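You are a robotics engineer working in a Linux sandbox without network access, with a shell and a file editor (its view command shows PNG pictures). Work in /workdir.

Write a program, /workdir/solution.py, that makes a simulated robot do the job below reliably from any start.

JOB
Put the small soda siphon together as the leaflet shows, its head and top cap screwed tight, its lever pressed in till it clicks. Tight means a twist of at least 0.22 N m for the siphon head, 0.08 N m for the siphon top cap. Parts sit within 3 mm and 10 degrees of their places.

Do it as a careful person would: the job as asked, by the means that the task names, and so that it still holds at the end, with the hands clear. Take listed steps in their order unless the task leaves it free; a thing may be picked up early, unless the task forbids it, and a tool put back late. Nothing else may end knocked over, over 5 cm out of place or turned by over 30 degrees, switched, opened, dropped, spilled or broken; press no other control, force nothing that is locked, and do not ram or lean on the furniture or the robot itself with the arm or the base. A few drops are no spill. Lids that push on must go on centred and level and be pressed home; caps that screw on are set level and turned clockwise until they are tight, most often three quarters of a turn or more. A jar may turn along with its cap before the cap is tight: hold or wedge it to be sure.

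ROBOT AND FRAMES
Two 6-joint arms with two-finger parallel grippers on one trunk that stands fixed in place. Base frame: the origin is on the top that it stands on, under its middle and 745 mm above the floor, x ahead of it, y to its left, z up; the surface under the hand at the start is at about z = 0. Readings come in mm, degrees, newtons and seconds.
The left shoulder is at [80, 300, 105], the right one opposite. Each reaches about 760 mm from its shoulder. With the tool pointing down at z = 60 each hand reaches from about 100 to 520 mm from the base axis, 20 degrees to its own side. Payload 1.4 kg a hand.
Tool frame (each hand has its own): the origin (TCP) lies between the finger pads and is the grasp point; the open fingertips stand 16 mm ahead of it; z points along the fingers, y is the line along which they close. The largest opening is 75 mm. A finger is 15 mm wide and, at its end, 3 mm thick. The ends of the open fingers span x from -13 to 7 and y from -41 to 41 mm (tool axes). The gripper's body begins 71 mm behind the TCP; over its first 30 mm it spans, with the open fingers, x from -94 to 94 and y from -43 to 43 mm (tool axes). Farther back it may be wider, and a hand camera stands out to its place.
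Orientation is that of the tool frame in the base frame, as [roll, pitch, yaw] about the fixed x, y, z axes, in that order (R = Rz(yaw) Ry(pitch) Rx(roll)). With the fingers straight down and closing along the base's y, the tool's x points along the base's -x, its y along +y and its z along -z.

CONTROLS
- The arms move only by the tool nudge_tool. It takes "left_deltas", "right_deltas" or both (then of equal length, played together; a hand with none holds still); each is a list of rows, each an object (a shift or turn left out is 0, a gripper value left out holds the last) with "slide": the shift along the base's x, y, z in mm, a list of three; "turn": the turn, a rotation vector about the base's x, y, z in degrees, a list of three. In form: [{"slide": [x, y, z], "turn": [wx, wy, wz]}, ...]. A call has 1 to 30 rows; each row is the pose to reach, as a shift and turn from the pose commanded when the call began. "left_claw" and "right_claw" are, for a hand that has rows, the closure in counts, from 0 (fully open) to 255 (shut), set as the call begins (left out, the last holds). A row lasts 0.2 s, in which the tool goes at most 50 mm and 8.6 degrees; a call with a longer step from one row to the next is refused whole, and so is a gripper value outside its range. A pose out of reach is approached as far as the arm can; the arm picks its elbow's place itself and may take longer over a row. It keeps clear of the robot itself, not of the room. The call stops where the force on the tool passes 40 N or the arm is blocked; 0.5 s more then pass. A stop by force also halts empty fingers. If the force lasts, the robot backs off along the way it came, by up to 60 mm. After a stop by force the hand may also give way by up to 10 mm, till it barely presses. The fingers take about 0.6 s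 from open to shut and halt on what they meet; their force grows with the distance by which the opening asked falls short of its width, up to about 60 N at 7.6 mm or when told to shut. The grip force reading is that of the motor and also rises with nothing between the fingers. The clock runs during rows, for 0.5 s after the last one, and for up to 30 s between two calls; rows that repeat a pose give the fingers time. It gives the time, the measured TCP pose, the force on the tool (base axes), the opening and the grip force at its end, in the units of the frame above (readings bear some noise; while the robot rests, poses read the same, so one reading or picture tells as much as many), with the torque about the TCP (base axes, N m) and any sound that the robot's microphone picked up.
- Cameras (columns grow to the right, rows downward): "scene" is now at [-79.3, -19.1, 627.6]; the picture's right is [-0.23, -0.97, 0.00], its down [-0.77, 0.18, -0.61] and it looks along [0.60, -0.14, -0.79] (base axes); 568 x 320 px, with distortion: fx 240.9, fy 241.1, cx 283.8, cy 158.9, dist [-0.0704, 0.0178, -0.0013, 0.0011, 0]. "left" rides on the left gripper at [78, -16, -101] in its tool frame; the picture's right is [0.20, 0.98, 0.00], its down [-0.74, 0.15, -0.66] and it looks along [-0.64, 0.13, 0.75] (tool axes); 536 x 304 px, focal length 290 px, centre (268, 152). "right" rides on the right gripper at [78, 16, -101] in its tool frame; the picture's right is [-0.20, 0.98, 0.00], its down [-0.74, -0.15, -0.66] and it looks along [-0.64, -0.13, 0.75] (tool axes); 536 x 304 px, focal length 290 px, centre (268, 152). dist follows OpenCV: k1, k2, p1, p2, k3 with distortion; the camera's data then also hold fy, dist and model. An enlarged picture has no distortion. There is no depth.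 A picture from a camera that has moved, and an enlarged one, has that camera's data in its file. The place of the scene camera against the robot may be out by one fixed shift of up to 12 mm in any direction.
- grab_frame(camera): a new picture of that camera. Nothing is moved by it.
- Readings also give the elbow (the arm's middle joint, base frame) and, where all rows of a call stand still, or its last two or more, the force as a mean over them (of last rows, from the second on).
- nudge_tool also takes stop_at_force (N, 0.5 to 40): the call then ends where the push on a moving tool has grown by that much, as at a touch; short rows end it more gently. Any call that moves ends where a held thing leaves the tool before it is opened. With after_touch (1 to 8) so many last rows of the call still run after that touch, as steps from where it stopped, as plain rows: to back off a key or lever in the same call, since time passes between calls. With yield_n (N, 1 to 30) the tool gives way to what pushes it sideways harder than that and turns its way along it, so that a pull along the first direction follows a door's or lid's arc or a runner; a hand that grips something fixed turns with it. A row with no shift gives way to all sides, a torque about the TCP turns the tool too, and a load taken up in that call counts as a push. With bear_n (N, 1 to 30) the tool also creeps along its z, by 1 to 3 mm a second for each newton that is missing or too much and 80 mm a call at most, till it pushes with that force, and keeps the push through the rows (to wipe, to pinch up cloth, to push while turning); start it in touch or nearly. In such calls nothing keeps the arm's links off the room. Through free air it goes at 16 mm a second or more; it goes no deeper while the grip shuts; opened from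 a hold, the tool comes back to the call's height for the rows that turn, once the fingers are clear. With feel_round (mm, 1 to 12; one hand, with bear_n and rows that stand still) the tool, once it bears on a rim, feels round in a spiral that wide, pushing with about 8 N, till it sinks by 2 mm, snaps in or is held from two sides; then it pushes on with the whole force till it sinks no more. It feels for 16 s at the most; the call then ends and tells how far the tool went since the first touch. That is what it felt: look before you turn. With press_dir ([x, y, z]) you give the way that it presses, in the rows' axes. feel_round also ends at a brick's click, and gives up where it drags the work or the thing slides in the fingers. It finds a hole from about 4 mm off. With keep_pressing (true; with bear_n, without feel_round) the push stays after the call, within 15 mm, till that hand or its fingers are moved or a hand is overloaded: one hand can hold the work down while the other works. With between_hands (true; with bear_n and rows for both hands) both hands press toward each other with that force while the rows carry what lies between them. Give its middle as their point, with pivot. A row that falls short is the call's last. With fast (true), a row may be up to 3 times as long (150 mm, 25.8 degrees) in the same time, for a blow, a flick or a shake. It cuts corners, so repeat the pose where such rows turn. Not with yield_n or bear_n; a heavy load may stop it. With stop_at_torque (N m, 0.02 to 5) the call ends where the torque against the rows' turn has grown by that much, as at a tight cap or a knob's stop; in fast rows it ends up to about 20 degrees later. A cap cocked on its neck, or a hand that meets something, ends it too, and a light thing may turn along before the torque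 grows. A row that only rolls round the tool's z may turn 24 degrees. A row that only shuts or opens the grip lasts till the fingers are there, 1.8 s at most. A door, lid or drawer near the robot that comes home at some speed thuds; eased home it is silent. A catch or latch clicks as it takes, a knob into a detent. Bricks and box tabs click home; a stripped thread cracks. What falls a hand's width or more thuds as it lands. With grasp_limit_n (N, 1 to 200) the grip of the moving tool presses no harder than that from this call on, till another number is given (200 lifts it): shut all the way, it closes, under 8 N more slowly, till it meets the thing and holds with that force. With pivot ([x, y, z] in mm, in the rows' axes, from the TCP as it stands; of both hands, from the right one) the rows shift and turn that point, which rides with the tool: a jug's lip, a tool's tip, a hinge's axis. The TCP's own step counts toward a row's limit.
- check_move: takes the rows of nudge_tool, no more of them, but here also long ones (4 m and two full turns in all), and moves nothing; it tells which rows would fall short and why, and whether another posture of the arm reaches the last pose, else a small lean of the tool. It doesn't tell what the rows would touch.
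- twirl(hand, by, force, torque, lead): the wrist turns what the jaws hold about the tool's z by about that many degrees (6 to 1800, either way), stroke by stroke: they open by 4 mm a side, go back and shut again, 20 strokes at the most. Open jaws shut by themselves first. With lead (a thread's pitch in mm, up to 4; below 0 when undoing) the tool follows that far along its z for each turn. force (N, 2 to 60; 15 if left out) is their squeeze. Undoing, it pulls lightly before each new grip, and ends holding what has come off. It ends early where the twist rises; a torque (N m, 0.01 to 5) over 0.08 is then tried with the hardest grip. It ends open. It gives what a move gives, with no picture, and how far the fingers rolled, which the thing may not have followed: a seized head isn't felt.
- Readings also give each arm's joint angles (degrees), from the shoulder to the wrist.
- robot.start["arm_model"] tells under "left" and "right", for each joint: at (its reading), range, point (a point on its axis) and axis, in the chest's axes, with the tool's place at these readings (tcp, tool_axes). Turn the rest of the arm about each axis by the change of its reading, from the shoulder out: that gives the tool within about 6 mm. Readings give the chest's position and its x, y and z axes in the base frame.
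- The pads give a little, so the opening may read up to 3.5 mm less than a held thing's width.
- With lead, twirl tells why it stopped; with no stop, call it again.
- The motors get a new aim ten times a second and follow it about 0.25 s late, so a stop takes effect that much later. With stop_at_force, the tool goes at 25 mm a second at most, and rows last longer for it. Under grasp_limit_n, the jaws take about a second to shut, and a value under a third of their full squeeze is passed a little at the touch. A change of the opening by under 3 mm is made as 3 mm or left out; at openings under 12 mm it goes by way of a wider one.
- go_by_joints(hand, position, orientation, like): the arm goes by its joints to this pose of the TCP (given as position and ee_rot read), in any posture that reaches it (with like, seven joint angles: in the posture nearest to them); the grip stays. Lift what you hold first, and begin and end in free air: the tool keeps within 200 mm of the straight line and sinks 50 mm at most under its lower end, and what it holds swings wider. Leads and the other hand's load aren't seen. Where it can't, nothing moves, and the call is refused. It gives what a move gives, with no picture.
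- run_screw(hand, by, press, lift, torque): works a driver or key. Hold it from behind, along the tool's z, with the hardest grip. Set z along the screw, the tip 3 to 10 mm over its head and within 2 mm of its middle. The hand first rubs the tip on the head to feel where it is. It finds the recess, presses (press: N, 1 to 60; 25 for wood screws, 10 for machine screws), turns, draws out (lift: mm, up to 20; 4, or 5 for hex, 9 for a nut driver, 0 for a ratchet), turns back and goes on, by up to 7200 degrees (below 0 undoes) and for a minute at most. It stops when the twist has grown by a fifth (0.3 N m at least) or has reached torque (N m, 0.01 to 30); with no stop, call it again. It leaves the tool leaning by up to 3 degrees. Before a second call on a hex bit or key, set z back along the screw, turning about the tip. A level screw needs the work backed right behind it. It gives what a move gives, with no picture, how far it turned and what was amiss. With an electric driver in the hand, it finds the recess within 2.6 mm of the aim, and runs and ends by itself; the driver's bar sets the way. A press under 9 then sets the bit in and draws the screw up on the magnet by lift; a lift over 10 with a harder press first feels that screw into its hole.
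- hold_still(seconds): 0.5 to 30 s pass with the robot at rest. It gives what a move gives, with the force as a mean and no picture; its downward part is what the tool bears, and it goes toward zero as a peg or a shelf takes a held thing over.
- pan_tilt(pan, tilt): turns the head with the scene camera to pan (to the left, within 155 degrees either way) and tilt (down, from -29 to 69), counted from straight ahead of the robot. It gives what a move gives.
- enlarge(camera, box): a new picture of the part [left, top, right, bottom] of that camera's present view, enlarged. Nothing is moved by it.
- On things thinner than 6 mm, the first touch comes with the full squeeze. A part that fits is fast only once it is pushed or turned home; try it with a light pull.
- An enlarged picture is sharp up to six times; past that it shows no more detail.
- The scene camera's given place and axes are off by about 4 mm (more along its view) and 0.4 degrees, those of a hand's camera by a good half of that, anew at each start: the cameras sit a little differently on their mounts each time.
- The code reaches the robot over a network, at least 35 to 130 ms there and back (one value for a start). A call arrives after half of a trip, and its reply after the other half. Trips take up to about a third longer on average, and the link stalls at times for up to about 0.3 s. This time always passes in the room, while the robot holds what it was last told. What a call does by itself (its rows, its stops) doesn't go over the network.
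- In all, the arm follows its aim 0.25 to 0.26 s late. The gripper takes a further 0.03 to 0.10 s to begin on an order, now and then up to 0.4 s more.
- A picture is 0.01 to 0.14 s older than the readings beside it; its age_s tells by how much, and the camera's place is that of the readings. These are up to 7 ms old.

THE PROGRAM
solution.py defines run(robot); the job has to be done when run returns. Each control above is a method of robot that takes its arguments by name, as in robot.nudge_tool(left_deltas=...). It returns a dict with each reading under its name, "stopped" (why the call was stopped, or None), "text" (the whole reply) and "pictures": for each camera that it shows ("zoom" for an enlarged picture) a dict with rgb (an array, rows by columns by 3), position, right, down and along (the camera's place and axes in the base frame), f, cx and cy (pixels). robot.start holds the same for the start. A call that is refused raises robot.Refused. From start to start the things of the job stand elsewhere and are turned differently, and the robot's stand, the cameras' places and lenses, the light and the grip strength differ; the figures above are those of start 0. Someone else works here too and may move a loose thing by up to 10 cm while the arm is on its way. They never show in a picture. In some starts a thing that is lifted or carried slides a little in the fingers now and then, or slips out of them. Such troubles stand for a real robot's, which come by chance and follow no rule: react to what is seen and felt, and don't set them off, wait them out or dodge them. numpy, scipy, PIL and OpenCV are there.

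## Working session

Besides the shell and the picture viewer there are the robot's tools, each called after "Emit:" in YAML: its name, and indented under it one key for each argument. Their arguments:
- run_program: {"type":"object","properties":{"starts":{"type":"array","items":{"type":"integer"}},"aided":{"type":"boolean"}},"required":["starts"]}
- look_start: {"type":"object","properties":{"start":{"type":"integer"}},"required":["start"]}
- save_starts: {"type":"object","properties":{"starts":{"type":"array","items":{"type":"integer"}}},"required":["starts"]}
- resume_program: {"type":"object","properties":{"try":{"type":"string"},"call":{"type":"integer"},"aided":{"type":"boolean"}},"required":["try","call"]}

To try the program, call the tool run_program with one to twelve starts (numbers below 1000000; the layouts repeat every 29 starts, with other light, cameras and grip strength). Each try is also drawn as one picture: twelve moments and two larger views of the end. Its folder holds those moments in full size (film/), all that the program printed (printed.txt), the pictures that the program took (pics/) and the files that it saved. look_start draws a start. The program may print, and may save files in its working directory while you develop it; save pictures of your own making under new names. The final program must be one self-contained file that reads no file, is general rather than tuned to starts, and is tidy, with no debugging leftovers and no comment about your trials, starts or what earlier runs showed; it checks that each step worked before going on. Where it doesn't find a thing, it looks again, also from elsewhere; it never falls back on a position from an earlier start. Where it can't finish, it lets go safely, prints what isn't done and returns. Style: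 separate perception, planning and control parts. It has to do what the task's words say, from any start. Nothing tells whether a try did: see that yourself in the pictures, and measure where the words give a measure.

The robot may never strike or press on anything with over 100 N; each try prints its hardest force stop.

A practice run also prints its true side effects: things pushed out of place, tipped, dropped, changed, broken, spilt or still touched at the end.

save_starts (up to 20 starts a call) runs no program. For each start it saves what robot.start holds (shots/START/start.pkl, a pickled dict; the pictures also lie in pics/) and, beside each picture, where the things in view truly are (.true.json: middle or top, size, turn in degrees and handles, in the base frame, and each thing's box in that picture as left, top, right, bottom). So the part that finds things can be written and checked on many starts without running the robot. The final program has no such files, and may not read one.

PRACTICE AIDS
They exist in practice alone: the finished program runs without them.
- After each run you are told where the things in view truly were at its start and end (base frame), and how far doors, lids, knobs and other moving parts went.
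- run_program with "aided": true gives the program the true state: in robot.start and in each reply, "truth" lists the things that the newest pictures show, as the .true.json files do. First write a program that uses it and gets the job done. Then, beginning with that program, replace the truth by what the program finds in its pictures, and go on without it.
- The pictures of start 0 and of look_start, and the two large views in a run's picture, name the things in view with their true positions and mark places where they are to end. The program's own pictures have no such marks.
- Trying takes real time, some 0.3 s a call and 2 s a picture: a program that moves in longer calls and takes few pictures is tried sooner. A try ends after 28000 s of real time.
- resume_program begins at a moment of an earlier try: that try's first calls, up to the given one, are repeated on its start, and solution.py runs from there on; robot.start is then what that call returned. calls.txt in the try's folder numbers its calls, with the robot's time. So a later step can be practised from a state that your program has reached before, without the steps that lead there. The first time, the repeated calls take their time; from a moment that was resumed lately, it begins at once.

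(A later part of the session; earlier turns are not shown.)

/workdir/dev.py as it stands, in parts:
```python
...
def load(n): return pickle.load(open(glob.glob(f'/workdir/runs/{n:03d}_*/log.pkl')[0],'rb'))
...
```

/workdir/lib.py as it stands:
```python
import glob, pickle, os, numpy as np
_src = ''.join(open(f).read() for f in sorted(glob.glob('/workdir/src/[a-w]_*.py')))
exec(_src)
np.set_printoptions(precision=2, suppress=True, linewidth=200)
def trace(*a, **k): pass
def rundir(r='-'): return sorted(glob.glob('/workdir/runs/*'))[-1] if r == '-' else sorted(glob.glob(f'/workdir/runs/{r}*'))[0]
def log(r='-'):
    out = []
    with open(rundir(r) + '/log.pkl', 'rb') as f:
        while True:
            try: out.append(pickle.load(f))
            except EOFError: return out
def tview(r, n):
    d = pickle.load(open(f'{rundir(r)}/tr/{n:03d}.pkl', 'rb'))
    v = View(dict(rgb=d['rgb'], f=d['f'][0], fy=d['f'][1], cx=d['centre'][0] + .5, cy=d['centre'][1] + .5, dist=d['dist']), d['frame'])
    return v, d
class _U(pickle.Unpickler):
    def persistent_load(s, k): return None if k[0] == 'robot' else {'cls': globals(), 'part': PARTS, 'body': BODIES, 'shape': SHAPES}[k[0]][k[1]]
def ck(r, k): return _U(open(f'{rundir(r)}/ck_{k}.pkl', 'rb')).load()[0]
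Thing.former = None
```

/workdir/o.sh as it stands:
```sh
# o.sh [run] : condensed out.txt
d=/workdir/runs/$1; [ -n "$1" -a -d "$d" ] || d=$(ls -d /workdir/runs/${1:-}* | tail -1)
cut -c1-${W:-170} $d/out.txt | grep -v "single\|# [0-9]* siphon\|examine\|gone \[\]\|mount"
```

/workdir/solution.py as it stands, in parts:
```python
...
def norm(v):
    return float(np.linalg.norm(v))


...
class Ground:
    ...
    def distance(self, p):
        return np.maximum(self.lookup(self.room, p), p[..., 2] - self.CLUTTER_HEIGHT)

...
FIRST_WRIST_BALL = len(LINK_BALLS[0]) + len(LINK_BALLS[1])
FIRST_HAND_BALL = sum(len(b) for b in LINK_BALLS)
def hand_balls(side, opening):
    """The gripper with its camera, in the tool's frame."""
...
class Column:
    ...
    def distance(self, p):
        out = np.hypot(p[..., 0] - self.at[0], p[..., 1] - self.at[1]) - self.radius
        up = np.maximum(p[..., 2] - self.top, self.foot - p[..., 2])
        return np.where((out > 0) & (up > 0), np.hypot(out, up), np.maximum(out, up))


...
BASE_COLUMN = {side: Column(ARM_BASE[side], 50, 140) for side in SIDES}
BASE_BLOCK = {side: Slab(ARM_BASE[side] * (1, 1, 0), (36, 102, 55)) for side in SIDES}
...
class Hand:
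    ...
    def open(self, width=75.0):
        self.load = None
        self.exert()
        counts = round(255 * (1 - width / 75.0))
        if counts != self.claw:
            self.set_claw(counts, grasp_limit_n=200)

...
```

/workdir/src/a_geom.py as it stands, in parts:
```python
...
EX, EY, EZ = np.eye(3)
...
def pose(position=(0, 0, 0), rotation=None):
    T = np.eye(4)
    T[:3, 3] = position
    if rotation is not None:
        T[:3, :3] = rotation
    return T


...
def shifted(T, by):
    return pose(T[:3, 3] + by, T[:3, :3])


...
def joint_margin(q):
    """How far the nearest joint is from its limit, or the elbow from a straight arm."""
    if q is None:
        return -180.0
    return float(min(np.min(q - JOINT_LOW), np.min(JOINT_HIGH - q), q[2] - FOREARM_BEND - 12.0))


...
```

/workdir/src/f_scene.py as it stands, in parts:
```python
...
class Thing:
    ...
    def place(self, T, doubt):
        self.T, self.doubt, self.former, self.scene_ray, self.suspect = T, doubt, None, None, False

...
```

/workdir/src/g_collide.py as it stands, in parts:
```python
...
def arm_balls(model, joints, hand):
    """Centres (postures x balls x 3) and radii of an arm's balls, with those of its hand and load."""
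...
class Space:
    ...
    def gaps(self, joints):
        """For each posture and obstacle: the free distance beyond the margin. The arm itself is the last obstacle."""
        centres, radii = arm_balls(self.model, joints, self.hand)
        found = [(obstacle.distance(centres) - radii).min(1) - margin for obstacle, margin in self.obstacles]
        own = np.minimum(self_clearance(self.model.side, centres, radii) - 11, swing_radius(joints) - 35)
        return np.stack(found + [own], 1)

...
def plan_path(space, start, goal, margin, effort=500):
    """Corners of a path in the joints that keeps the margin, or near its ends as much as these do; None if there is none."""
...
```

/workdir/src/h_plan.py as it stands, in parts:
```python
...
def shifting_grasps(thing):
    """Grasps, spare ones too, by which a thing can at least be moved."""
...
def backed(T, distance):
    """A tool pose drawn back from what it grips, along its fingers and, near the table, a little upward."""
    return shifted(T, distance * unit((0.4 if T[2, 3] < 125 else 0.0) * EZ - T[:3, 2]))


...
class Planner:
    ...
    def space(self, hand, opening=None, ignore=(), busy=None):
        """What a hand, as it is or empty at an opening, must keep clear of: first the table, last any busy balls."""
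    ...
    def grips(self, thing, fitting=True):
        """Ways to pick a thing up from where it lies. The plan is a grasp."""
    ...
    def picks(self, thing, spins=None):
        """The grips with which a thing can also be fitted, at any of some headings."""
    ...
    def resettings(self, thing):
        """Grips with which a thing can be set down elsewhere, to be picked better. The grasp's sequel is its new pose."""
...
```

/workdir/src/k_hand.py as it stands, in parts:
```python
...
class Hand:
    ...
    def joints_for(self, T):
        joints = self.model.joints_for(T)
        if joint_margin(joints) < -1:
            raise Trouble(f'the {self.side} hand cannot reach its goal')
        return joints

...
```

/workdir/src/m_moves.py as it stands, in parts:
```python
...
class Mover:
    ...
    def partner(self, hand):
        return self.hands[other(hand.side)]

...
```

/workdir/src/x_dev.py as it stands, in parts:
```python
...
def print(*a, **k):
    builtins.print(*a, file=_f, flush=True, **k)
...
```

Emit:
run_program:
  starts: [20,21,22,23,24,25,26,27,28,41]

```text
start 20: the program ran to its end; ended at 1131 s after 824 calls; force stops 0; side effects: none; picture: runs/060_start20/film.png
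truly, at the start (base frame, mm): small siphon bottle middle [273.0, 159.0, 93.0], turned -41.0 degrees; neck seal middle [410.0, -53.0, 6.0], turned 22.0 degrees; dip tube middle [403.0, 307.0, 100.0], turned -102.0 degrees; valve plunger middle [270.0, -241.0, 19.0], turned 26.0 degrees; valve spring middle [464.0, 130.0, 8.0], turned 53.0 degrees; siphon head middle [404.0, 56.0, 13.0], turned 100.0 degrees; siphon lever middle [431.0, -164.0, 7.0], turned -79.0 degrees; siphon top cap middle [482.0, -80.0, 14.0], turned 104.0 degrees; tube stand middle [403.0, 306.0, 25.0], turned -102.0 degrees; siphon leaflet middle [572.0, 466.0, 133.0], turned -89.0 degrees; bicarbonate box middle [655.0, -470.0, 85.0], turned -100.0 degrees
truly, at the end (base frame, mm): small siphon bottle middle [277.0, -27.0, 93.0], turned 156.0 degrees; valve spring middle [277.0, -27.0, 231.0], turned 9.0 degrees; siphon head middle [289.0, -12.0, 202.0], turned -128.0 degrees; siphon lever middle [261.0, -49.0, 225.0], turned -126.0 degrees; siphon top cap middle [277.0, -27.0, 238.0], turned 124.0 degrees
Trouble: there is no way to grip the spring
The siphon is put together.

start 21: the program ran to its end; ended at 959 s after 686 calls; force stops 0; side effects: none; picture: runs/060_start21/film.png
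truly, at the start (base frame, mm): small siphon bottle middle [324.0, 60.0, 93.0], turned -26.0 degrees; neck seal middle [468.0, 97.0, 6.0], turned -73.0 degrees; dip tube middle [360.0, 367.0, 100.0], turned -112.0 degrees; valve plunger middle [333.0, 138.0, 19.0], turned -95.0 degrees; siphon head middle [186.0, 458.0, 13.0], turned -55.0 degrees; siphon lever middle [353.0, -161.0, 7.0], turned 124.0 degrees; siphon top cap middle [358.0, 208.0, 14.0], turned 174.0 degrees; tube stand middle [360.0, 367.0, 25.0], turned -112.0 degrees; siphon leaflet middle [595.0, 441.0, 133.0], turned -99.0 degrees; bicarbonate box middle [655.0, -370.0, 85.0], turned -100.0 degrees
truly, at the end (base frame, mm): small siphon bottle middle [323.0, 60.0, 93.0], turned -35.0 degrees; siphon head middle [338.0, 48.0, 202.0], turned 143.0 degrees; siphon lever middle [301.0, 75.0, 225.0], turned 144.0 degrees; siphon top cap middle [323.0, 60.0, 238.0], turned 146.0 degrees
Trouble: the left hand is held back
Trouble: the head cannot be fitted as it is held
The siphon is put together.

start 22: the program ran to its end; ended at 1175 s after 819 calls; force stops 0; side effects: none; picture: runs/060_start22/film.png
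truly, at the start (base frame, mm): small siphon bottle middle [258.0, 44.0, 93.0], turned 41.0 degrees; neck seal middle [586.0, 244.0, 6.0], turned -163.0 degrees; dip tube middle [422.0, 163.0, 100.0], turned -140.0 degrees; siphon head middle [328.0, 276.0, 13.0], turned 138.0 degrees; siphon lever middle [114.0, 9.0, 7.0], turned 72.0 degrees; siphon top cap middle [208.0, 164.0, 14.0], turned 69.0 degrees; tube stand middle [422.0, 163.0, 25.0], turned -140.0 degrees; bicarbonate box middle [166.0, -477.0, 85.0], turned -145.0 degrees; siphon leaflet middle [811.0, 195.0, 133.0], turned -134.0 degrees
truly, at the end (base frame, mm): small siphon bottle middle [261.0, 44.0, 93.0], turned 156.0 degrees; neck seal middle [260.0, 44.0, 184.0], turned -46.0 degrees; dip tube middle [260.0, 44.0, 113.0], turned -57.0 degrees; siphon head middle [275.0, 31.0, 202.0], turned 138.0 degrees; siphon lever middle [241.0, 62.0, 225.0], turned 137.0 degrees; siphon top cap middle [261.0, 44.0, 238.0], turned 94.0 degrees
Trouble: the spout cannot be seen
The siphon is put together.

start 23: the program ran to its end; ended at 638 s after 376 calls; force stops 0; side effects: none; picture: runs/060_start23/film.png
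truly, at the start (base frame, mm): small siphon bottle middle [200.0, 196.0, 93.0], turned -138.0 degrees; neck seal middle [261.0, 348.0, 6.0], turned 164.0 degrees; dip tube middle [207.0, 557.0, 100.0], turned -56.0 degrees; valve plunger middle [-14.0, 274.0, 19.0], turned 176.0 degrees; siphon head middle [-39.0, 611.0, 13.0], turned -57.0 degrees; siphon lever middle [243.0, 39.0, 7.0], turned -21.0 degrees; siphon top cap middle [365.0, 68.0, 14.0], turned -12.0 degrees; bicarbonate box middle [505.0, -220.0, 85.0], turned -100.0 degrees; siphon leaflet middle [424.0, 621.0, 133.0], turned -87.0 degrees; tube stand middle [207.0, 557.0, 25.0], turned -56.0 degrees
truly, at the end (base frame, mm): small siphon bottle middle [342.0, -67.0, 93.0], turned -139.0 degrees; valve plunger middle [-14.0, 274.0, 19.0], turned 176.0 degrees; valve spring middle [169.0, 419.0, 8.0], turned 62.0 degrees; siphon head middle [328.0, -80.0, 202.0], turned 43.0 degrees; siphon lever middle [243.0, 39.0, 7.0], turned -21.0 degrees; siphon top cap middle [365.0, 68.0, 14.0], turned -12.0 degrees
Trouble: there is no free path for the left arm
Trouble: there is no free path for the left arm
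Trouble: there is no free path for the left arm
Trouble: there is no free path for the left arm
Trouble: there is no free path for the left arm
Trouble: there is no free path for the left arm
Not done: put the plunger in place; put the lever in place; put the spring in place; put the cap in place; scr

start 24: the program ran to its end; ended at 1058 s after 728 calls; force stops 0; side effects: none; picture: runs/060_start24/film.png
truly, at the start (base frame, mm): small siphon bottle middle [344.0, -41.0, 93.0], turned -79.0 degrees; neck seal middle [243.0, 87.0, 6.0], turned 143.0 degrees; dip tube middle [455.0, -111.0, 100.0], turned -173.0 degrees; valve plunger middle [384.0, -121.0, 19.0], turned -107.0 degrees; siphon head middle [422.0, 65.0, 13.0], turned 79.0 degrees; siphon lever middle [277.0, 32.0, 7.0], turned -167.0 degrees; siphon top cap middle [148.0, -111.0, 14.0], turned 95.0 degrees; tube stand middle [455.0, -111.0, 25.0], turned -173.0 degrees; siphon leaflet middle [743.0, -301.0, 133.0], turned -180.0 degrees
truly, at the end (base frame, mm): small siphon bottle middle [339.0, -48.0, 93.0], turned 101.0 degrees; neck seal middle [339.0, -48.0, 184.0], turned -47.0 degrees; dip tube middle [339.0, -49.0, 113.0], turned 35.0 degrees; siphon head middle [350.0, -32.0, 202.0], turned -125.0 degrees; siphon lever middle [324.0, -70.0, 225.0], turned -126.0 degrees; siphon top cap middle [339.0, -48.0, 238.0], turned 143.0 degrees
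Trouble: the seal is not where it was
The siphon is put together.

start 25: the program ran to its end; ended at 1168 s after 826 calls; force stops 0; side effects: none; picture: runs/060_start25/film.png
truly, at the start (base frame, mm): small siphon bottle middle [409.0, 18.0, 93.0], turned -104.0 degrees; neck seal middle [350.0, -102.0, 6.0], turned -158.0 degrees; dip tube middle [301.0, 168.0, 100.0], turned -77.0 degrees; valve plunger middle [173.0, -74.0, 19.0], turned -165.0 degrees; valve spring middle [413.0, -191.0, 8.0], turned -129.0 degrees; siphon head middle [376.0, 323.0, 13.0], turned 71.0 degrees; siphon lever middle [236.0, -154.0, 7.0], turned 15.0 degrees; siphon top cap middle [553.0, -313.0, 14.0], turned 151.0 degrees; tube stand middle [301.0, 168.0, 25.0], turned -77.0 degrees; siphon leaflet middle [616.0, 265.0, 133.0], turned -91.0 degrees; bicarbonate box middle [655.0, -570.0, 85.0], turned -100.0 degrees
truly, at the end (base frame, mm): small siphon bottle middle [403.0, 15.0, 93.0], turned -115.0 degrees; siphon head middle [389.0, 1.0, 202.0], turned 44.0 degrees; siphon lever middle [423.0, 33.0, 225.0], turned 42.0 degrees; siphon top cap middle [403.0, 15.0, 238.0], turned -148.0 degrees
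Trouble: there is no way to grip the lever
The siphon is put together.

start 26: the program ran to its end; ended at 1095 s after 792 calls; force stops 0; side effects: none; picture: runs/060_start26/film.png
truly, at the start (base frame, mm): small siphon bottle middle [240.0, -13.0, 93.0], turned 113.0 degrees; neck seal middle [396.0, -48.0, 6.0], turned 126.0 degrees; dip tube middle [336.0, 180.0, 100.0], turned -152.0 degrees; valve plunger middle [237.0, 97.0, 19.0], turned -83.0 degrees; siphon head middle [185.0, 249.0, 13.0], turned -126.0 degrees; siphon lever middle [227.0, -125.0, 7.0], turned 129.0 degrees; siphon top cap middle [142.0, -104.0, 14.0], turned 135.0 degrees; tube stand middle [336.0, 180.0, 25.0], turned -152.0 degrees; bicarbonate box middle [131.0, -513.0, 85.0], turned -145.0 degrees; siphon leaflet middle [700.0, 153.0, 133.0], turned -135.0 degrees
truly, at the end (base frame, mm): small siphon bottle middle [301.0, -6.0, 93.0], turned 65.0 degrees; siphon head middle [315.0, -19.0, 202.0], turned 137.0 degrees; siphon lever middle [281.0, 11.0, 225.0], turned 139.0 degrees; siphon top cap middle [301.0, -6.0, 238.0], turned -175.0 degrees
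The siphon is put together.

start 27: the program ran to its end; ended at 48 s after 103 calls; force stops 0; side effects: none; picture: runs/060_start27/film.png
truly, at the start (base frame, mm): small siphon bottle middle [18.0, 543.0, 93.0], turned -30.0 degrees; dip tube middle [231.0, 565.0, 100.0], turned -102.0 degrees; valve plunger middle [-12.0, 292.0, 19.0], turned 95.0 degrees; valve spring middle [228.0, 143.0, 8.0], turned -40.0 degrees; siphon head middle [198.0, 436.0, 13.0], turned 134.0 degrees; siphon lever middle [242.0, 206.0, 7.0], turned -37.0 degrees; siphon top cap middle [154.0, 218.0, 14.0], turned -70.0 degrees; bicarbonate box middle [505.0, -220.0, 85.0], turned -100.0 degrees; tube stand middle [231.0, 564.0, 25.0], turned -102.0 degrees; siphon leaflet middle [433.0, 685.0, 133.0], turned -89.0 degrees
truly, at the end (base frame, mm): small siphon bottle middle [18.0, 543.0, 93.0], turned -30.0 degrees; dip tube middle [231.0, 565.0, 100.0], turned -102.0 degrees; valve plunger middle [-12.0, 292.0, 19.0], turned 95.0 degrees; valve spring middle [228.0, 143.0, 8.0], turned -40.0 degrees; siphon head middle [198.0, 436.0, 13.0], turned 134.0 degrees; siphon lever middle [242.0, 206.0, 7.0], turned -37.0 degrees; siphon top cap middle [154.0, 218.0, 14.0], turned -70.0 degrees
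Trouble: the left hand cannot take its bearings
Trouble: the left hand cannot take its bearings
Trouble: the left hand cannot take its bearings
Trouble: the left hand cannot take its bearings
Trouble: the left hand cannot take its bearings
Trouble: the left hand cannot take its bearings
Not done: look at the table; stand the bottle between the arms; put the seal in place; put the tube in place;

start 28: the program ran to its end; ended at 1298 s after 855 calls; force stops 0; side effects: none; picture: runs/060_start28/film.png
truly, at the start (base frame, mm): small siphon bottle middle [300.0, -47.0, 93.0], turned 64.0 degrees; neck seal middle [246.0, 70.0, 6.0], turned -71.0 degrees; dip tube middle [392.0, 293.0, 100.0], turned -107.0 degrees; valve plunger middle [64.0, -139.0, 19.0], turned 133.0 degrees; valve spring middle [107.0, 52.0, 8.0], turned -12.0 degrees; siphon head middle [345.0, 99.0, 13.0], turned -55.0 degrees; siphon lever middle [198.0, 31.0, 7.0], turned 143.0 degrees; siphon top cap middle [307.0, -183.0, 14.0], turned 71.0 degrees; tube stand middle [392.0, 293.0, 25.0], turned -107.0 degrees; bicarbonate box middle [131.0, -513.0, 85.0], turned -145.0 degrees; siphon leaflet middle [716.0, 141.0, 133.0], turned -142.0 degrees
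truly, at the end (base frame, mm): small siphon bottle middle [296.0, -51.0, 93.0], turned 34.0 degrees; siphon head middle [279.0, -42.0, 202.0], turned -26.0 degrees; siphon lever middle [320.0, -63.0, 225.0], turned -27.0 degrees; siphon top cap middle [296.0, -51.0, 238.0], turned -63.0 degrees
Trouble: there is no way to grip the head
Trouble: there is no way to grip the head
Trouble: there is no way to grip the head
Trouble: there is no way to grip the head
Trouble: there is no way to grip the head
Trouble: the lever is not where it was
The siphon is put together.

start 41: the program ran to its end; ended at 1206 s after 836 calls; force stops 0; side effects: none; picture: runs/060_start41/film.png
truly, at the start (base frame, mm): small siphon bottle middle [280.0, 384.0, 93.0], turned 123.0 degrees; neck seal middle [376.0, 67.0, 6.0], turned 14.0 degrees; dip tube middle [537.0, 310.0, 100.0], turned -121.0 degrees; valve plunger middle [282.0, 219.0, 19.0], turned 159.0 degrees; siphon head middle [607.0, 422.0, 13.0], turned -70.0 degrees; siphon lever middle [273.0, 68.0, 7.0], turned -103.0 degrees; siphon top cap middle [234.0, -116.0, 14.0], turned 80.0 degrees; bicarbonate box middle [166.0, -407.0, 85.0], turned -145.0 degrees
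truly, at the end (base frame, mm): small siphon bottle middle [349.0, -44.0, 93.0], turned 142.0 degrees; valve spring middle [350.0, -43.0, 231.0], turned 172.0 degrees; siphon head middle [364.0, -31.0, 202.0], turned -138.0 degrees; siphon lever middle [329.0, -61.0, 225.0], turned -139.0 degrees; siphon top cap middle [349.0, -44.0, 238.0], turned 40.0 degrees
Trouble: the lever is not where it was
The siphon is put together.
```

```bash
cd /workdir && python3 - <<'E'
import cv2,numpy as np
rows=[]
for s in (23,27):
    rows.append(np.hstack([cv2.resize(cv2.imread(f'runs/060_start{s}/pics/{n}_scene.png'),None,fx=1.6,fy=1.6,interpolation=cv2.INTER_CUBIC) for n in ('000',sorted(f[:3] for f in __import__('os').listdir(f'runs/060_start{s}/pics') if f.endswith('scene.png'))[1])]))
cv2.imwrite('tmp/a.png',np.vstack(rows))
E
W=130 sh o.sh 060_start27 | head -30; W=130 sh o.sh 060_start23 | grep -v "^stroke\|hover\|descend\|compare\|foot" | head -70
```

```text
===== STEP 0 look at the table: call 0 clock 0.0 real 0 cpu 0
Trouble: the left hand cannot take its bearings
Trouble: the left hand cannot take its bearings
Trouble: the left hand cannot take its bearings
Trouble: the left hand cannot take its bearings
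Trouble: the left hand cannot take its bearings
Trouble: the left hand cannot take its bearings
Not done: look at the table; stand the bottle between the arms; put the seal in place; put the tube in place; put the head in plac
===== STEP 0 look at the table: call 0 clock 0.0 real 0 cpu 0
  # 12 sight stand 0.59 n151 [186.84 558.87   0.45] axis [2.38 0.09]
  # 13 sight cap 0.88 n128 [361.18  66.44  -3.53] axis [0.48 1.11]
  # 14 sight bottle 0.78 n83 [208.21 177.38 -19.5 ] axis [-0.5   4.81]
  # 15 sight cap 0.91 n151 [361.4   73.81  -2.51] axis [ 0.14 -1.27]
===== STEP 1 stand the bottle between the arms: call 30 clock 43.0 real 26 cpu 5
site [340. -60.   0.] [196.51 198.99  -0.  ]
approach bottle right 6 merit 42 lean 60 [ 68.53  18.24 105.63  -0.35 -17.87 -10.9 ]
  # 16 sight bottle 0.72 n127 [198.14 200.25   2.78] axis [-0.61 -0.31]
  # 17 sight bottle 0.69 n161 [198.44 200.74   0.35] axis [-0.21 -0.81]
at grasp t72.8 right p [197.31 193.25 107.94] lag [ 1.3  -1.23  0.1 ] E [ 0.03  1.12 -0.64 -0.06] F [1.9 2.5 0.3] M [-0.09  0.02  
lifted t77.1 right p [196.46 192.4  119.77] lag [-0.21 -1.45 -8.25] E [-0.   -1.44  5.22 -0.05] F [ 0.3  0.  -5.5] M [ 0.02 -0.03 
  # 18 inspect bottle 0.71 n131 [195.92 198.53  13.01] axis [ 0.41 -0.16]
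   in hand change [ 0.01 -0.96 -0.01] [-1.86 -0.21  0.71]
  # 19 inspect bottle 0.70 n132 [336.98 -59.69  17.01] axis [ 0.1  -1.39]
   in hand change [ 0.03 -1.9  -0.04] [ 2.89  0.07 -0.6 ]
put down t86.2 right p [341.88 -62.97 108.7 ] lag [1.77 0.08 3.77] E [0.24 1.05 2.3  0.01] F [ 1.8 -0.8 -2.3] M [-0.04  0.09  0.01
  # 20 sight bottle 0.77 n134 [344.36 -63.94  -0.15] axis [-0.11  0.16]
===== STEP 2 put the seal in place: call 53 clock 93.0 real 112 cpu 25
  # 21 sight seal 0.88 n214 [261.78 349.2   -2.2 ] axis [-0.76 -0.07]
approach seal left 10 merit 43 lean 32 [ -1.16 -22.96 147.72  38.08 -29.37 -58.43]
  # 22 sight seal 0.85 n245 [260.67 349.63  -0.27] axis [ 0.  -0.1]
  # 23 sight seal 0.85 n247 [261.02 349.3   -0.86] axis [-0.01 -0.  ]
at grasp t108.6 left p [258.36 345.72  21.4 ] lag [0.3  1.08 0.18] E [-0.23 -0.45  0.38  0.01] F [-1.5  0.7  0.1] M [0.01 0.06 0. 
lifted t112.1 left p [257.68 344.76  43.75] lag [-0.54  0.19 -2.38] E [-0.82 -0.73  2.58  0.02] F [ 0.8  0.3 -1.3] M [-0.01 -0.04 
  # 24 inspect seal 0.74 n203 [260.81 351.05  21.91] axis [0.19 0.01]
   in hand change [-0.05 -0.4  -0.06] [-2.02  0.34  1.72]
  # 25 inspect seal 0.75 n209 [344.17 -60.43 199.6 ] axis [0.08 0.22]
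   in hand change [ 0.09  0.11 -0.2 ] [ 0.35 -0.05 -0.47]
  # 26 sight bottle 0.73 n128 [336.89 -65.53   4.15] axis [0.79 0.24]
  # 27 sight bottle 0.70 n96 [341.35 -62.2    0.88] axis [0.56 0.28]
  # 39 seated seal 0.82 n193 [341.89 -63.58 178.88] axis [-0.13  0.5 ]
seated seal (array([ 0.25,  0.44, -0.12]), array([-0.13,  0.5 ]))
===== STEP 3 put the tube in place: call 104 clock 150.2 real 158 cpu 30
  # 40 sight tube 0.44 n134 [206.05 559.71  11.94] axis [ 0.02 -0.03]
approach tube left 3 merit 41 lean 64 [ 85.23 -21.9  123.01  43.42  55.14  49.26]
  # 41 sight tube 0.50 n103 [205.66 560.8   10.24] axis [ 0.02 -0.03]
  # 42 sight tube 0.52 n132 [205.38 561.47  10.32] axis [ 0.03 -0.04]
at grasp t166.8 left p [198.13 558.48 180.65] lag [-0.65 -0.65 -0.38] E [ 0.43  0.4  -0.63 -0.02] F [-0.9  0.2  0.5] M [-0.02 -0.0
lifted t171.6 left p [197.38 558.01 239.48] lag [-0.4  -0.93 -1.09] E [0.29 0.08 0.18 0.02] F [ 1.6 -1.1 -2.2] M [0.02 0.01 0.02] 
  # 43 inspect tube 0.60 n114 [205.46 562.83  71.01] axis [ 0.57 -0.26]
   in hand change [-0.22  0.22  0.51] [-2.89  0.27  1.59]
  # 44 inspect tube 0.74 n118 [339.46 -60.42 202.  ] axis [ 0.62 -0.71]
   in hand change [ 0.02  0.56 -0.04] [ 0.6 -0.2 -0.8]
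  # 45 sight bottle 0.78 n139 [342.23 -63.27  -0.08] axis [-0.01 -0.51]
  # 55 seated tube 0.66 n126 [342.88 -65.7   25.07] axis [-0.26  0.18]
seated tube (array([ 0.89, -0.3 ,  0.07]), array([-0.26,  0.18]))
===== STEP 4 put the head in place: call 150 clock 207.9 real 197 cpu 35
  # 56 sight head 0.67 n253 [ -7.89 620.39  27.35] axis [-43.95 -34.35]
approach head left 38 merit 43 lean 80 [130.24   9.81 121.98  47.17  20.44 -89.78]
  # 57 sight head 0.64 n261 [ -9.62 618.13  27.44] axis [-43.97 -34.02]
  # 58 sight head 0.58 n360 [ -9.41 618.21  26.4 ] axis [-44.02 -34.  ]
at grasp t228.8 left p [-48.54 587.24  22.45] lag [-0.56 -0.94  1.01] E [ 0.64  0.44 -1.07  0.05] F [ 0.7 -1.   1.3] M [-0.04  0. 
lifted t232.1 left p [-48.42 586.95  43.99] lag [-0.56 -0.18 -3.  ] E [-0.22 -0.43  1.48  0.04] F [-1.9  2.5 -3. ] M [ 0.05  0.01 
  # 59 inspect head 0.53 n401 [ -9.15 618.11  48.51] axis [-43.4  -34.75]
   in hand change [ 1.93 -0.05 -0.55] [ 0.42  0.15 -0.36]
  # 60 inspect head 0.51 n386 [342.5  -63.4  218.13] axis [-0.1  -0.38]
   in hand change [0.07 0.25 0.33] [-0.05  0.09  0.12]
  # 61 sight bottle 0.65 n184 [337.73 -67.61  -0.02] axis [0.7  0.11]
  # 85 seated head 0.59 n237 [339.89 -67.2  181.38] axis [-0.03 -0.41]
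seated head (array([-0.25, -0.11,  0.38]), array([-0.03, -0.41]))
===== STEP 5 screw the head tight: call 217 clock 300.5 real 266 cpu 49
  # 86 sight bottle 0.70 n281 [344.84 -64.24   0.28] axis [-0.43  0.57]
holding t311.1 left p [341.27 -55.04 115.97] lag [-0.29 -0.04  0.  ] E [-0.03 -0.07  0.01  0.03] F [-1.6  0.8 -0.2] M [-0.1  -0.03
  # 87 sight bottle 0.61 n205 [341.58 -62.69  -1.06] axis [ 0.25 -0.27]
   spin [(-136.9, 22, 0.47, 0.2), (116.5, -19, 0.19, 0.24), (-57.1, -33, 0.07, 0.43), (-25.8, -23, 0.16, 0.51)]
  # 92 seated head 0.69 n289 [337.87 -65.33 173.15] axis [-0.15  0.2 ]
screwed [337.87 -65.33 173.15] -136.2969665843703
===== STEP 6 put the plunger in place: call 358 clock 521.5 real 510 cpu 55
approach plunger left 20 merit 69 lean -24 [-124.57   -9.4   145.84   63.24    8.97  -24.8 ]
```

View /workdir/tmp/a.png

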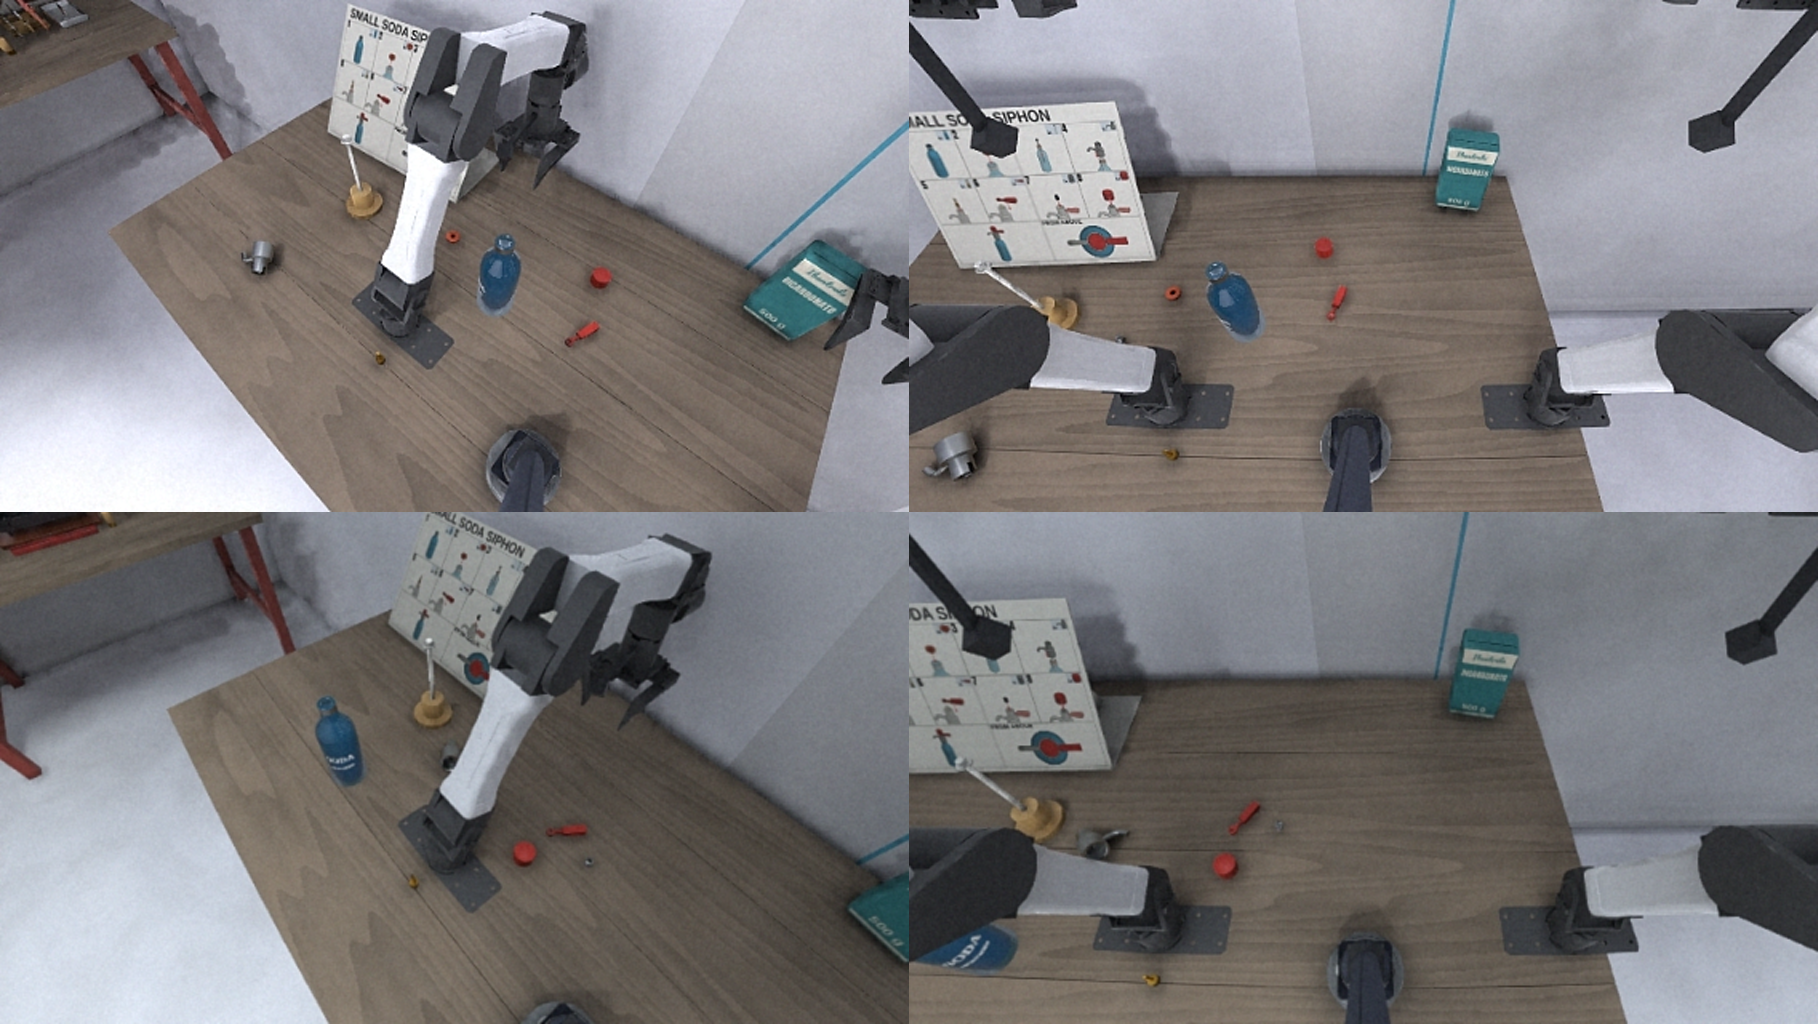

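```bash
cd /workdir && cut -c1-130 runs/060_start27/out.txt | head -30; cat > g3.py <<'E'
from lib import *
import time
m=ck('060_start23',6); P=m.planner; w=m.world; th=w.things['plunger']
print(th.T[:3,3], th.doubt, w.ground.walls)
print('picks',len(P.picks(th)))
for o in P.grips(th,False)[:60:3]: print(o.hand.side, round(o.merit), o.plan.lean, o.plan.part.width, o.hand.model.joints_for(th.T@o.plan.tool).round())
o=P.resettings(th)[0]; h=o.hand
goal=h.joints_for(backed(th.T@o.plan.tool,50)); sp=P.space(h,o.plan.part.opening,busy=m.partner(h).arm_balls())
print(h.joints, goal, sp.gaps(goal).round(), sp.gaps(h.joints).round())
for mg in (22,9):
  for eff in (500,3000):
    t=time.time(); p=plan_path(sp,h.joints,goal,mg,eff); print(mg,eff,None if p is None else np.round(p),time.time()-t)
E
python3 g3.py
```

```text
===== STEP 0 look at the table: call 0 clock 0.0 real 0 cpu 0
  # 1 mount 0.91 n848 [-2.6   1.91 -3.49] axis [-0.29  0.24]
  # 2 mount 0.91 n848 [ 0.09  0.27 -0.35] axis [0.16 0.08]
  # 3 examine bottle c0.91 0.65 n42 [ 22.27 532.73   0.03] axis [-0.21 -0.06]
  # 4 examine stand c0.94 0.47 n200 [233.9  559.33   0.04] axis [-0.72  0.12]
  # 5 examine tube c0.85 0.70 n169 [232.37 556.05  12.06] axis [0.3  0.54]
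  # 6 examine head c0.90 0.68 n182 [170.52 422.81  26.17] axis [36.24 42.13]
  # 7 examine cap c1.00 0.87 n94 [157.63 214.69  -0.44] axis [-0.4  -0.42]
  # 8 examine lever c1.00 0.77 n109 [224.26 217.66  -0.24] axis [-0.38 -0.08]
  # 9 examine plunger c1.00 0.82 n80 [ -7.58 287.64  -0.01] axis [ 0.14 -0.54]
  # 10 examine spring c1.00 0.52 n99 [233.   140.49  -0.  ] axis [-0.17  0.12]
Trouble: the left hand cannot take its bearings
  gone []
  # 11 mount 0.91 n848 [-0.05  0.   -0.07] axis [-0.06 -0.01]
  # 12 mount 0.92 n848 [-0.    0.04 -0.06] axis [ 0.03 -0.01]
Trouble: the left hand cannot take its bearings
  gone []
  # 13 mount 0.91 n848 [-0.    0.01 -0.01] axis [-0.01 -0.01]
  # 14 mount 0.92 n848 [-0.    0.01  0.01] axis [ 0.01 -0.01]
Trouble: the left hand cannot take its bearings
  gone []
  # 15 mount 0.91 n848 [ 0.01  0.   -0.02] axis [-0.01 -0.01]
  # 16 mount 0.92 n848 [-0.    0.01 -0.  ] axis [ 0.   -0.01]
Trouble: the left hand cannot take its bearings
  gone []
  # 17 mount 0.91 n848 [ 0.01  0.01 -0.  ] axis [ 0.01 -0.  ]
  # 18 mount 0.92 n848 [-0.    0.    0.01] axis [ 0.   -0.01]
Trouble: the left hand cannot take its bearings
  gone []
  # 19 mount 0.91 n848 [-0.01 -0.    0.  ] axis [-0.01  0.  ]
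[-16.13 276.3   -0.  ] 6.0 [array([ -1.  ,   0.01,  -0.  , 571.9 ])]
picks 0
left 11 -24 14 [-125.   -9.  146.   63.    9.  -25.]
[-31.33  -0.27 143.14 -47.58  48.43   1.66] [-122.3   -12.03  135.78   76.31    8.15  -22.65] [[ 48.  32. 330.  20. 279.  84.  32. 441. 355. 263. 350. 239.  19. 174. 331.  10.]] [[ 47.  58. 322.  58. 275. 223. 222. 195.  14. 257.  55.  73. 110. 167.  80. 167.]]
22 500 None 2.1359314918518066
22 3000 [[ -31.   -0.  143.  -48.   48.    2.]
 [ -30.    2.  141.  -37.   50.    3.]
 [ -26.  -11.  129.    0.   54.    5.]
 [ -27.  -24.  128.   -1.   54.    2.]
 [ -27.  -24.  128.   -1.   54.    2.]
 [ -30.   -6.   57.  -29.  -52.   23.]
 [ -31.   -5.   56.  -38.  -61.   24.]
 [ -31.   -5.   56.  -38.  -61.   24.]
 [ -31.   -5.   56.  -38.  -61.   24.]
 [ -31.   -5.   56.  -38.  -61.   24.]
 [ -31.   -5.   56.  -38.  -61.   24.]
 [-110.   -5.   44.  -31.  -12.  -10.]
 [-125.   -6.   50.  -15.   -9.  -21.]
 [-139.   -8.   61.    9.  -12.  -34.]
 [-139.   -6.  100.   75.   13.    3.]
 [-138.   -7.  105.   82.   10.   -3.]
 [-122.  -12.  136.   76.    8.  -23.]] 3.9467458724975586
9 500 None 2.478114604949951
9 3000 [[ -31.   -0.  143.  -48.   48.    2.]
 [ -30.    2.  141.  -37.   50.    3.]
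 [ -26.    2.  124.   -1.   45.   10.]
 [ -31.   -5.   56.  -38.  -61.   24.]
 [ -31.   -5.   56.  -38.  -61.   24.]
 [ -55.   -3.   47.  -42.  -40.   35.]
 [ -99.   -7.   43.  -28.  -13.   37.]
 [-143.  -15.   49.    7.    6.   25.]
 [-142.   -3.   75.   39.   15.   41.]
 [-141.   -2.   99.   74.   36.   -1.]
 [-138.   -7.  105.   82.   10.   -3.]
 [-122.  -12.  136.   76.    8.  -23.]] 3.2613296508789062
```

```bash
cd /workdir && cat > g3.py <<'E'
from lib import *
import time
m=ck('060_start23',6); P=m.planner; w=m.world; th=w.things['plunger']
for at in [(-14,274),(-12,292)]:
  th.place(pose((*at,0)),1)
  for hand in m.hands.values():
    sp=P.space(hand,26,('plunger',)); rows=[]
    for g in shifting_grasps(th):
        T=th.T@g.tool; q=hand.model.joints_for(T)
        if joint_margin(q)>-10:
            qs=[hand.model.joints_for(x) for x in (T,backed(T,25),backed(T,50),shifted(T,EZ*25))]
            if any(x is None for x in qs): continue
            gp=sp.gaps(np.array(qs)).min(0); jm=min(map(joint_margin,qs))
            rows.append((min(gp[1:].min()-1,gp[0]+1,jm-4),g.lean,g.part.width,q.round(),round(jm),gp.argmin(),gp.min().round()))
    rows.sort(key=lambda r:-r[0]); print(at,hand.side,len(rows),sum(r[0]>0 for r in rows))
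    for r in rows[:7]: print('  ',*r[1:])
E
python3 g3.py
```

```text
(-14, 274) left 441 0
   -24 14 [-127.   -8.  145.   63.    8.  -22.] 12 0 1.0
   -32 14 [-125.    1.  142.   65.    9.  -19.] 10 0 0.0
   -24 5.1 [-127.  -12.  141.   71.    8.  -22.] 5 13 1.0
   -32 5.1 [-125.   -3.  139.   72.    9.  -18.] 4 13 1.0
   -32 5.1 [-134.   -1.  136.   73.    6.  -14.] 3 13 3.0
   -24 5.1 [-136.  -10.  139.   71.    5.  -16.] 5 13 -0.0
   -24 5.1 [-118.  -15.  143.   71.   10.  -27.] 5 3 -0.0
(-14, 274) right 116 0
   48 5.1 [94. 38. 82. 13. -8. -8.] 53 1 -24.0
   40 5.1 [97. 44. 68. 30.  5.  5.] 37 6 -25.0
   40 5.1 [94. 44. 67. 30. -6. -8.] 37 1 -26.0
   40 14 [95. 46. 71. 25. -6. -8.] 42 1 -30.0
   48 5.1 [97. 38. 82. 13.  6.  5.] 50 6 -30.0
   48 14 [97. 40. 85.  8.  6.  5.] 50 6 -31.0
   40 14 [97. 45. 71. 25.  5.  5.] 42 6 -31.0
(-12, 292) left 421 0
   -40 5.1 [-147.    7.  135.   75.    6.  -11.] 1 13 -3.0
   -32 5.1 [-148.   -2.  137.   73.    5.  -13.] 0 13 -3.0
   -48 5.1 [-146.   16.  132.   77.    7.   -9.] -1 13 -3.0
   -24 14 [-140.   -9.  146.   64.    7.  -20.] 8 13 -5.0
   -32 14 [-138.    1.  142.   65.    8.  -17.] 10 13 -5.0
   -48 5.1 [-135.   14.  135.   76.   10.  -12.] 0 13 -5.0
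   -24 5.1 [-140.  -13.  142.   71.    7.  -20.] 5 13 -5.0
(-12, 292) right 90 0
   48 5.1 [97. 42. 75. 16.  5.  4.] 46 6 -27.0
   48 5.1 [94. 43. 75. 16. -8. -8.] 45 1 -28.0
   56 5.1 [97. 38. 88. -1.  6.  4.] 51 6 -29.0
   48 14 [97. 44. 78. 11.  5.  4.] 50 6 -30.0
   40 5.1 [96. 49. 59. 34.  4.  5.] 28 6 -31.0
   56 5.1 [93. 39. 87. -0. -9. -7.] 55 1 -31.0
   40 5.1 [94. 49. 58. 34. -7. -9.] 27 1 -32.0
```

```bash
cd /workdir && cat > g4.py <<'E'
from lib import *
m=ck('060_start23',6); P=m.planner; w=m.world; th=w.things['plunger']; hand=m.hands['left']
th.place(pose((-12,292,0)),1); hb=hand_balls('left',26); sp=P.space(hand,26,('plunger',)); rows=[]
for g in shifting_grasps(th):
    T=th.T@g.tool; q=hand.model.joints_for(T)
    if joint_margin(q)>-3:
        c,r=arm_balls(hand.model,q,hb); c=c[0]
        ends,sz=c[FIRST_WRIST_BALL+1:],r[FIRST_WRIST_BALL+1:]
        up=np.linalg.norm(ends[:,None]-c[None,:5],axis=2)-r[:5]-sz[:,None]; col=BASE_COLUMN['left'].distance(ends)-sz; blk=BASE_BLOCK['left'].distance(ends)-sz
        i,j=np.unravel_index(up.argmin(),up.shape); k=col.argmin(); o=FIRST_HAND_BALL-FIRST_WRIST_BALL-1
        rows.append((min(up.min(),col.min(),blk.min()+6),f'{g.lean} {g.part.width} {q.round()} upper {up.min():.0f} {hb[i-o].round() if i>=o else i} {j} col {col.min():.0f} {hb[k-o].round()} z{ends[k,2]:.0f} blk {blk.min():.0f} table {sp.gaps(q)[0,0]:.0f}'))
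for r in sorted(rows,reverse=True)[:16]: print(r[1])
E
python3 g4.py; grep -l check_move runs/*/solution.py | head; python3 - <<'E'
import cv2
im=cv2.imread('/workdir/runs/060_start27/pics/000_scene.png')[130:270,210:360]
import glob
print(len(glob.glob('/workdir/runs/060_start27/pics/*zoom*png')))
cv2.imwrite('/workdir/tmp/a.png',cv2.resize(im,None,fx=5,fy=5,interpolation=cv2.INTER_CUBIC))
E
```

```text
-72 14 [-145.   45.  124.   80.    8.   -5.] upper 27 [  84.  -17. -112.   20.] 1 col 9 [ 4. 14. 13.  2.] z10 blk 21 table -79
-64 14 [-145.   37.  127.   77.    8.   -6.] upper 24 [  84.  -17. -112.   20.] 1 col 9 [ 4. 14. 13.  2.] z9 blk 21 table -51
-72 5.1 [-145.   40.  125.   85.    8.   -5.] upper 24 [  84.  -17. -112.   20.] 1 col 9 [ 4. 14. 13.  2.] z36 blk 21 table -53
-56 14 [-146.   29.  130.   74.    8.   -8.] upper 22 [  84.  -17. -112.   20.] 1 col 9 [ 4. 14. 13.  2.] z9 blk 21 table -36
-64 5.1 [-145.   32.  127.   82.    8.   -6.] upper 20 [  84.  -17. -112.   20.] 1 col 9 [ 4. 14. 13.  2.] z36 blk 21 table -24
-48 14 [-146.   21.  134.   71.    7.   -9.] upper 14 [  84.  -17. -112.   20.] 0 col 9 [ 4. 14. 13.  2.] z8 blk 21 table -22
-56 5.1 [-146.   24.  130.   79.    7.   -8.] upper 17 [  84.  -17. -112.   20.] 1 col 8 [ 4. 14. 13.  2.] z35 blk 20 table -10
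-48 5.1 [-146.   16.  132.   77.    7.   -9.] upper 15 [  84.  -17. -112.   20.] 1 col 8 [ 4. 14. 13.  2.] z34 blk 20 table 4
-40 5.1 [-147.    7.  135.   75.    6.  -11.] upper 14 [  84.  -17. -112.   20.] 0 col 8 [ 4. 14. 13.  2.] z34 blk 20 table 18
-32 5.1 [-148.   -2.  137.   73.    5.  -13.] upper 9 [  84.  -17. -112.   20.] 0 col 8 [ 4. 14. 13.  2.] z33 blk 20 table 26
-72 14 [150.  44. 127.  77. -16.   2.] upper 10 [  84.  -17. -112.   20.] 1 col 7 [  4. -14.  13.   2.] z10 blk 21 table -79
-64 14 [150.  36. 130.  74. -16.   4.] upper 7 [  84.  -17. -112.   20.] 1 col 7 [  4. -14.  13.   2.] z9 blk 21 table -51
-72 14 [-134.   45.  126.   78.   12.   -6.] upper 26 [  84.  -17. -112.   20.] 1 col 7 [ 4. 14. 13.  2.] z10 blk 19 table -79
-40 14 [-147.   12.  137.   68.    6.  -11.] upper 7 [  84.  -17. -112.   20.] 0 col 8 [ 4. 14. 13.  2.] z8 blk 20 table -8
-64 14 [-135.   36.  129.   75.   12.   -8.] upper 24 [  84.  -17. -112.   20.] 1 col 7 [ 4. 14. 13.  2.] z9 blk 19 table -51
-72 5.1 [-134.   39.  127.   83.   12.   -6.] upper 22 [  84.  -17. -112.   20.] 1 col 6 [ 4. 14. 13.  2.] z36 blk 19 table -53
runs/010_start15/solution.py
runs/051_start10/solution.py
runs/054_start7/solution.py
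runs/055_start7/solution.py
runs/056_start7/solution.py
runs/057_start7/solution.py
44
```

```bash
cd /workdir && python3 - <<'E'
import pickle
d=pickle.load(open('shots/0/start.pkl','rb'))
for s in ('left','right'):
    a=d['arm_model'][s]
    print(s, [(j['at'],j['range'],j['axis']) for j in a['joints']] if isinstance(a,dict) and 'joints' in a else str(a)[:1500])
E
sed -n '/^def run/,$p' runs/057_start7/solution.py | tail -40 | cut -c1-200
```

```text
left {'at': [0.43, 25.79, 0.0, 76.7, 79.18, 89.76, 0.41], 'range': [[-148.0, 173.0], [-88.0, 118.0], [0.0, 0.0], [2.0, 175.0], [-88.0, 88.0], [2.0, 178.0], [-118.0, 118.0]], 'point': [[60.0, 300.0, -40.9], [80.0, 299.8, 0.0], [80.0, 299.8, 0.0], [194.9, 299.0, 237.7], [447.0, 297.1, 243.3], [484.4, 296.8, 168.2], [443.8, 297.0, 134.1]], 'axis': [[0.0, 0.0, -1.0], [0.0075, 1.0, 0.0], [0.0, 0.0, 0.0], [0.0075, 1.0, 0.0], [0.0075, 1.0, 0.0], [0.9995, -0.0075, -0.0292], [0.0293, 0.004, 0.9996]], 'slides': [False, False, False, False, False, False, False], 'tcp': [396.0, 296.5, 4.4], 'tool_axes': [[-0.9996, 0.0004, 0.0293], [0.0003, 1.0, -0.004], [-0.0293, -0.004, -0.9996]]}
right {'at': [0.37, 26.62, 0.0, 73.83, 81.51, 89.66, 0.36], 'range': [[-148.0, 173.0], [-88.0, 118.0], [0.0, 0.0], [2.0, 175.0], [-88.0, 88.0], [2.0, 178.0], [-118.0, 118.0]], 'point': [[60.0, -300.0, -40.9], [80.0, -299.8, 0.0], [80.0, -299.8, 0.0], [198.3, -299.1, 236.0], [450.1, -297.4, 250.6], [487.1, -297.2, 175.3], [446.4, -297.3, 141.3]], 'axis': [[0.0, 0.0, 1.0], [-0.0065, 1.0, 0.0], [0.0, 0.0, 0.0], [-0.0065, 1.0, 0.0], [-0.0065, 1.0, 0.0], [-0.9994, -0.0065, 0.0344], [-0.0344, 0.0057, -0.9994]], 'slides': [False, False, False, False, False, False, False], 'tcp': [397.9, -296.5, 11.9], 'tool_axes': [[-0.9994, -0.0002, 0.0344], [0.0, 1.0, 0.0057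], [-0.0344, 0.0057, -0.9994]]}
    return job
_log = open('log.pkl', 'wb'); _send = Hand.send
def _logged(self, aims, **o):
    a0, q0 = self.aim, self.read; r = _send(self, aims, **o)
    pickle.dump(dict(side=self.side, a0=a0, q0=q0, aims=np.array(aims), q=self.read, F=self.force, M=self.torque, load=self.load and self.load.name, stopped=r['stopped'], o=o, w=self.opening, t=r['clo
    return r
Hand.send = _logged
_run = run
def run(robot):
    import traceback
    try: (resume(robot, *RESUME).run if RESUME else lambda: _run(robot))()
    except Exception: print(traceback.format_exc()); builtins.print(traceback.format_exc()[-600:])
    builtins.print('\n'.join(l[:110] for l in open('out.txt').read().split('\n') if l.startswith(('Trouble', 'Not done', 'The siphon', '  STOPPED', 'no click', 'Traceback'))))
RESUME = None
import re
def run(robot):
    job = resume(robot, '053_start7', 7); m = job.mover; P = m.planner; th = m.world.things['lever']
    th.T[:2, 3] = 48.5, -169.8
    out = []
    for side, home, ways in (('left', pose((110, -100, 90), hand_rotation(-114, 47)), [(-90, 47), (-90, 25), (-114, 47), (-70, 47), (-139, 47)]),
                             ('right', pose((130, -110, 90), hand_rotation(41, -30)), [(41, -30), (41, -10), (70, -30), (90, -30), (90, -10), (90, -40), (110, -30), (0, -30)])):
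        hand = m.hands[side]
        m.rest(m.partner(hand)); m.go(hand, hand.joints_for(home))
        for opening in (35, 20, 0):
            hand.open(opening)
            for yaw, lean in ways:
                for x, z in ((50, 16), (50, 50), (50, 90), (10, 16)):
                    if opening != 20 and (x, z) != (50, 16): continue
                    R = hand_rotation(yaw, lean)
                    a, b = pose((x + 20, -110, z), R), pose((x, -135, z), R); c = pose((x, -215, z), R)
                    start = forward(side, hand.aim)
                    rows = [{'slide': (X[:3, 3] - start[:3, 3]).tolist(), 'turn': rotvec(X[:3, :3] @ start[:3, :3].T).tolist()} for X in (a, b, c)]
                    t = robot.check_move(**{side + '_deltas': rows})['text']
                    k = re.search(r'row (\d): (.*?); short by ([\d.]+)', t)
                    if k and k.group(1) == '3':
                        T = shifted(c, EY * float(k.group(3))); q = inverse(side, T)
                        G = P.space(hand, opening, ('lever',)).gaps(q)[0]
                        print(side, opening, yaw, lean, x, z, 'y', T[1, 3], k.group(2)[-18:], 'gaps', G[[2, 6, -1]].round()); out.append((side, opening, T))
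                    else: print(side, opening, yaw, lean, x, z, t[:120])
    pickle.dump(out, open('probe.pkl', 'wb'))
```

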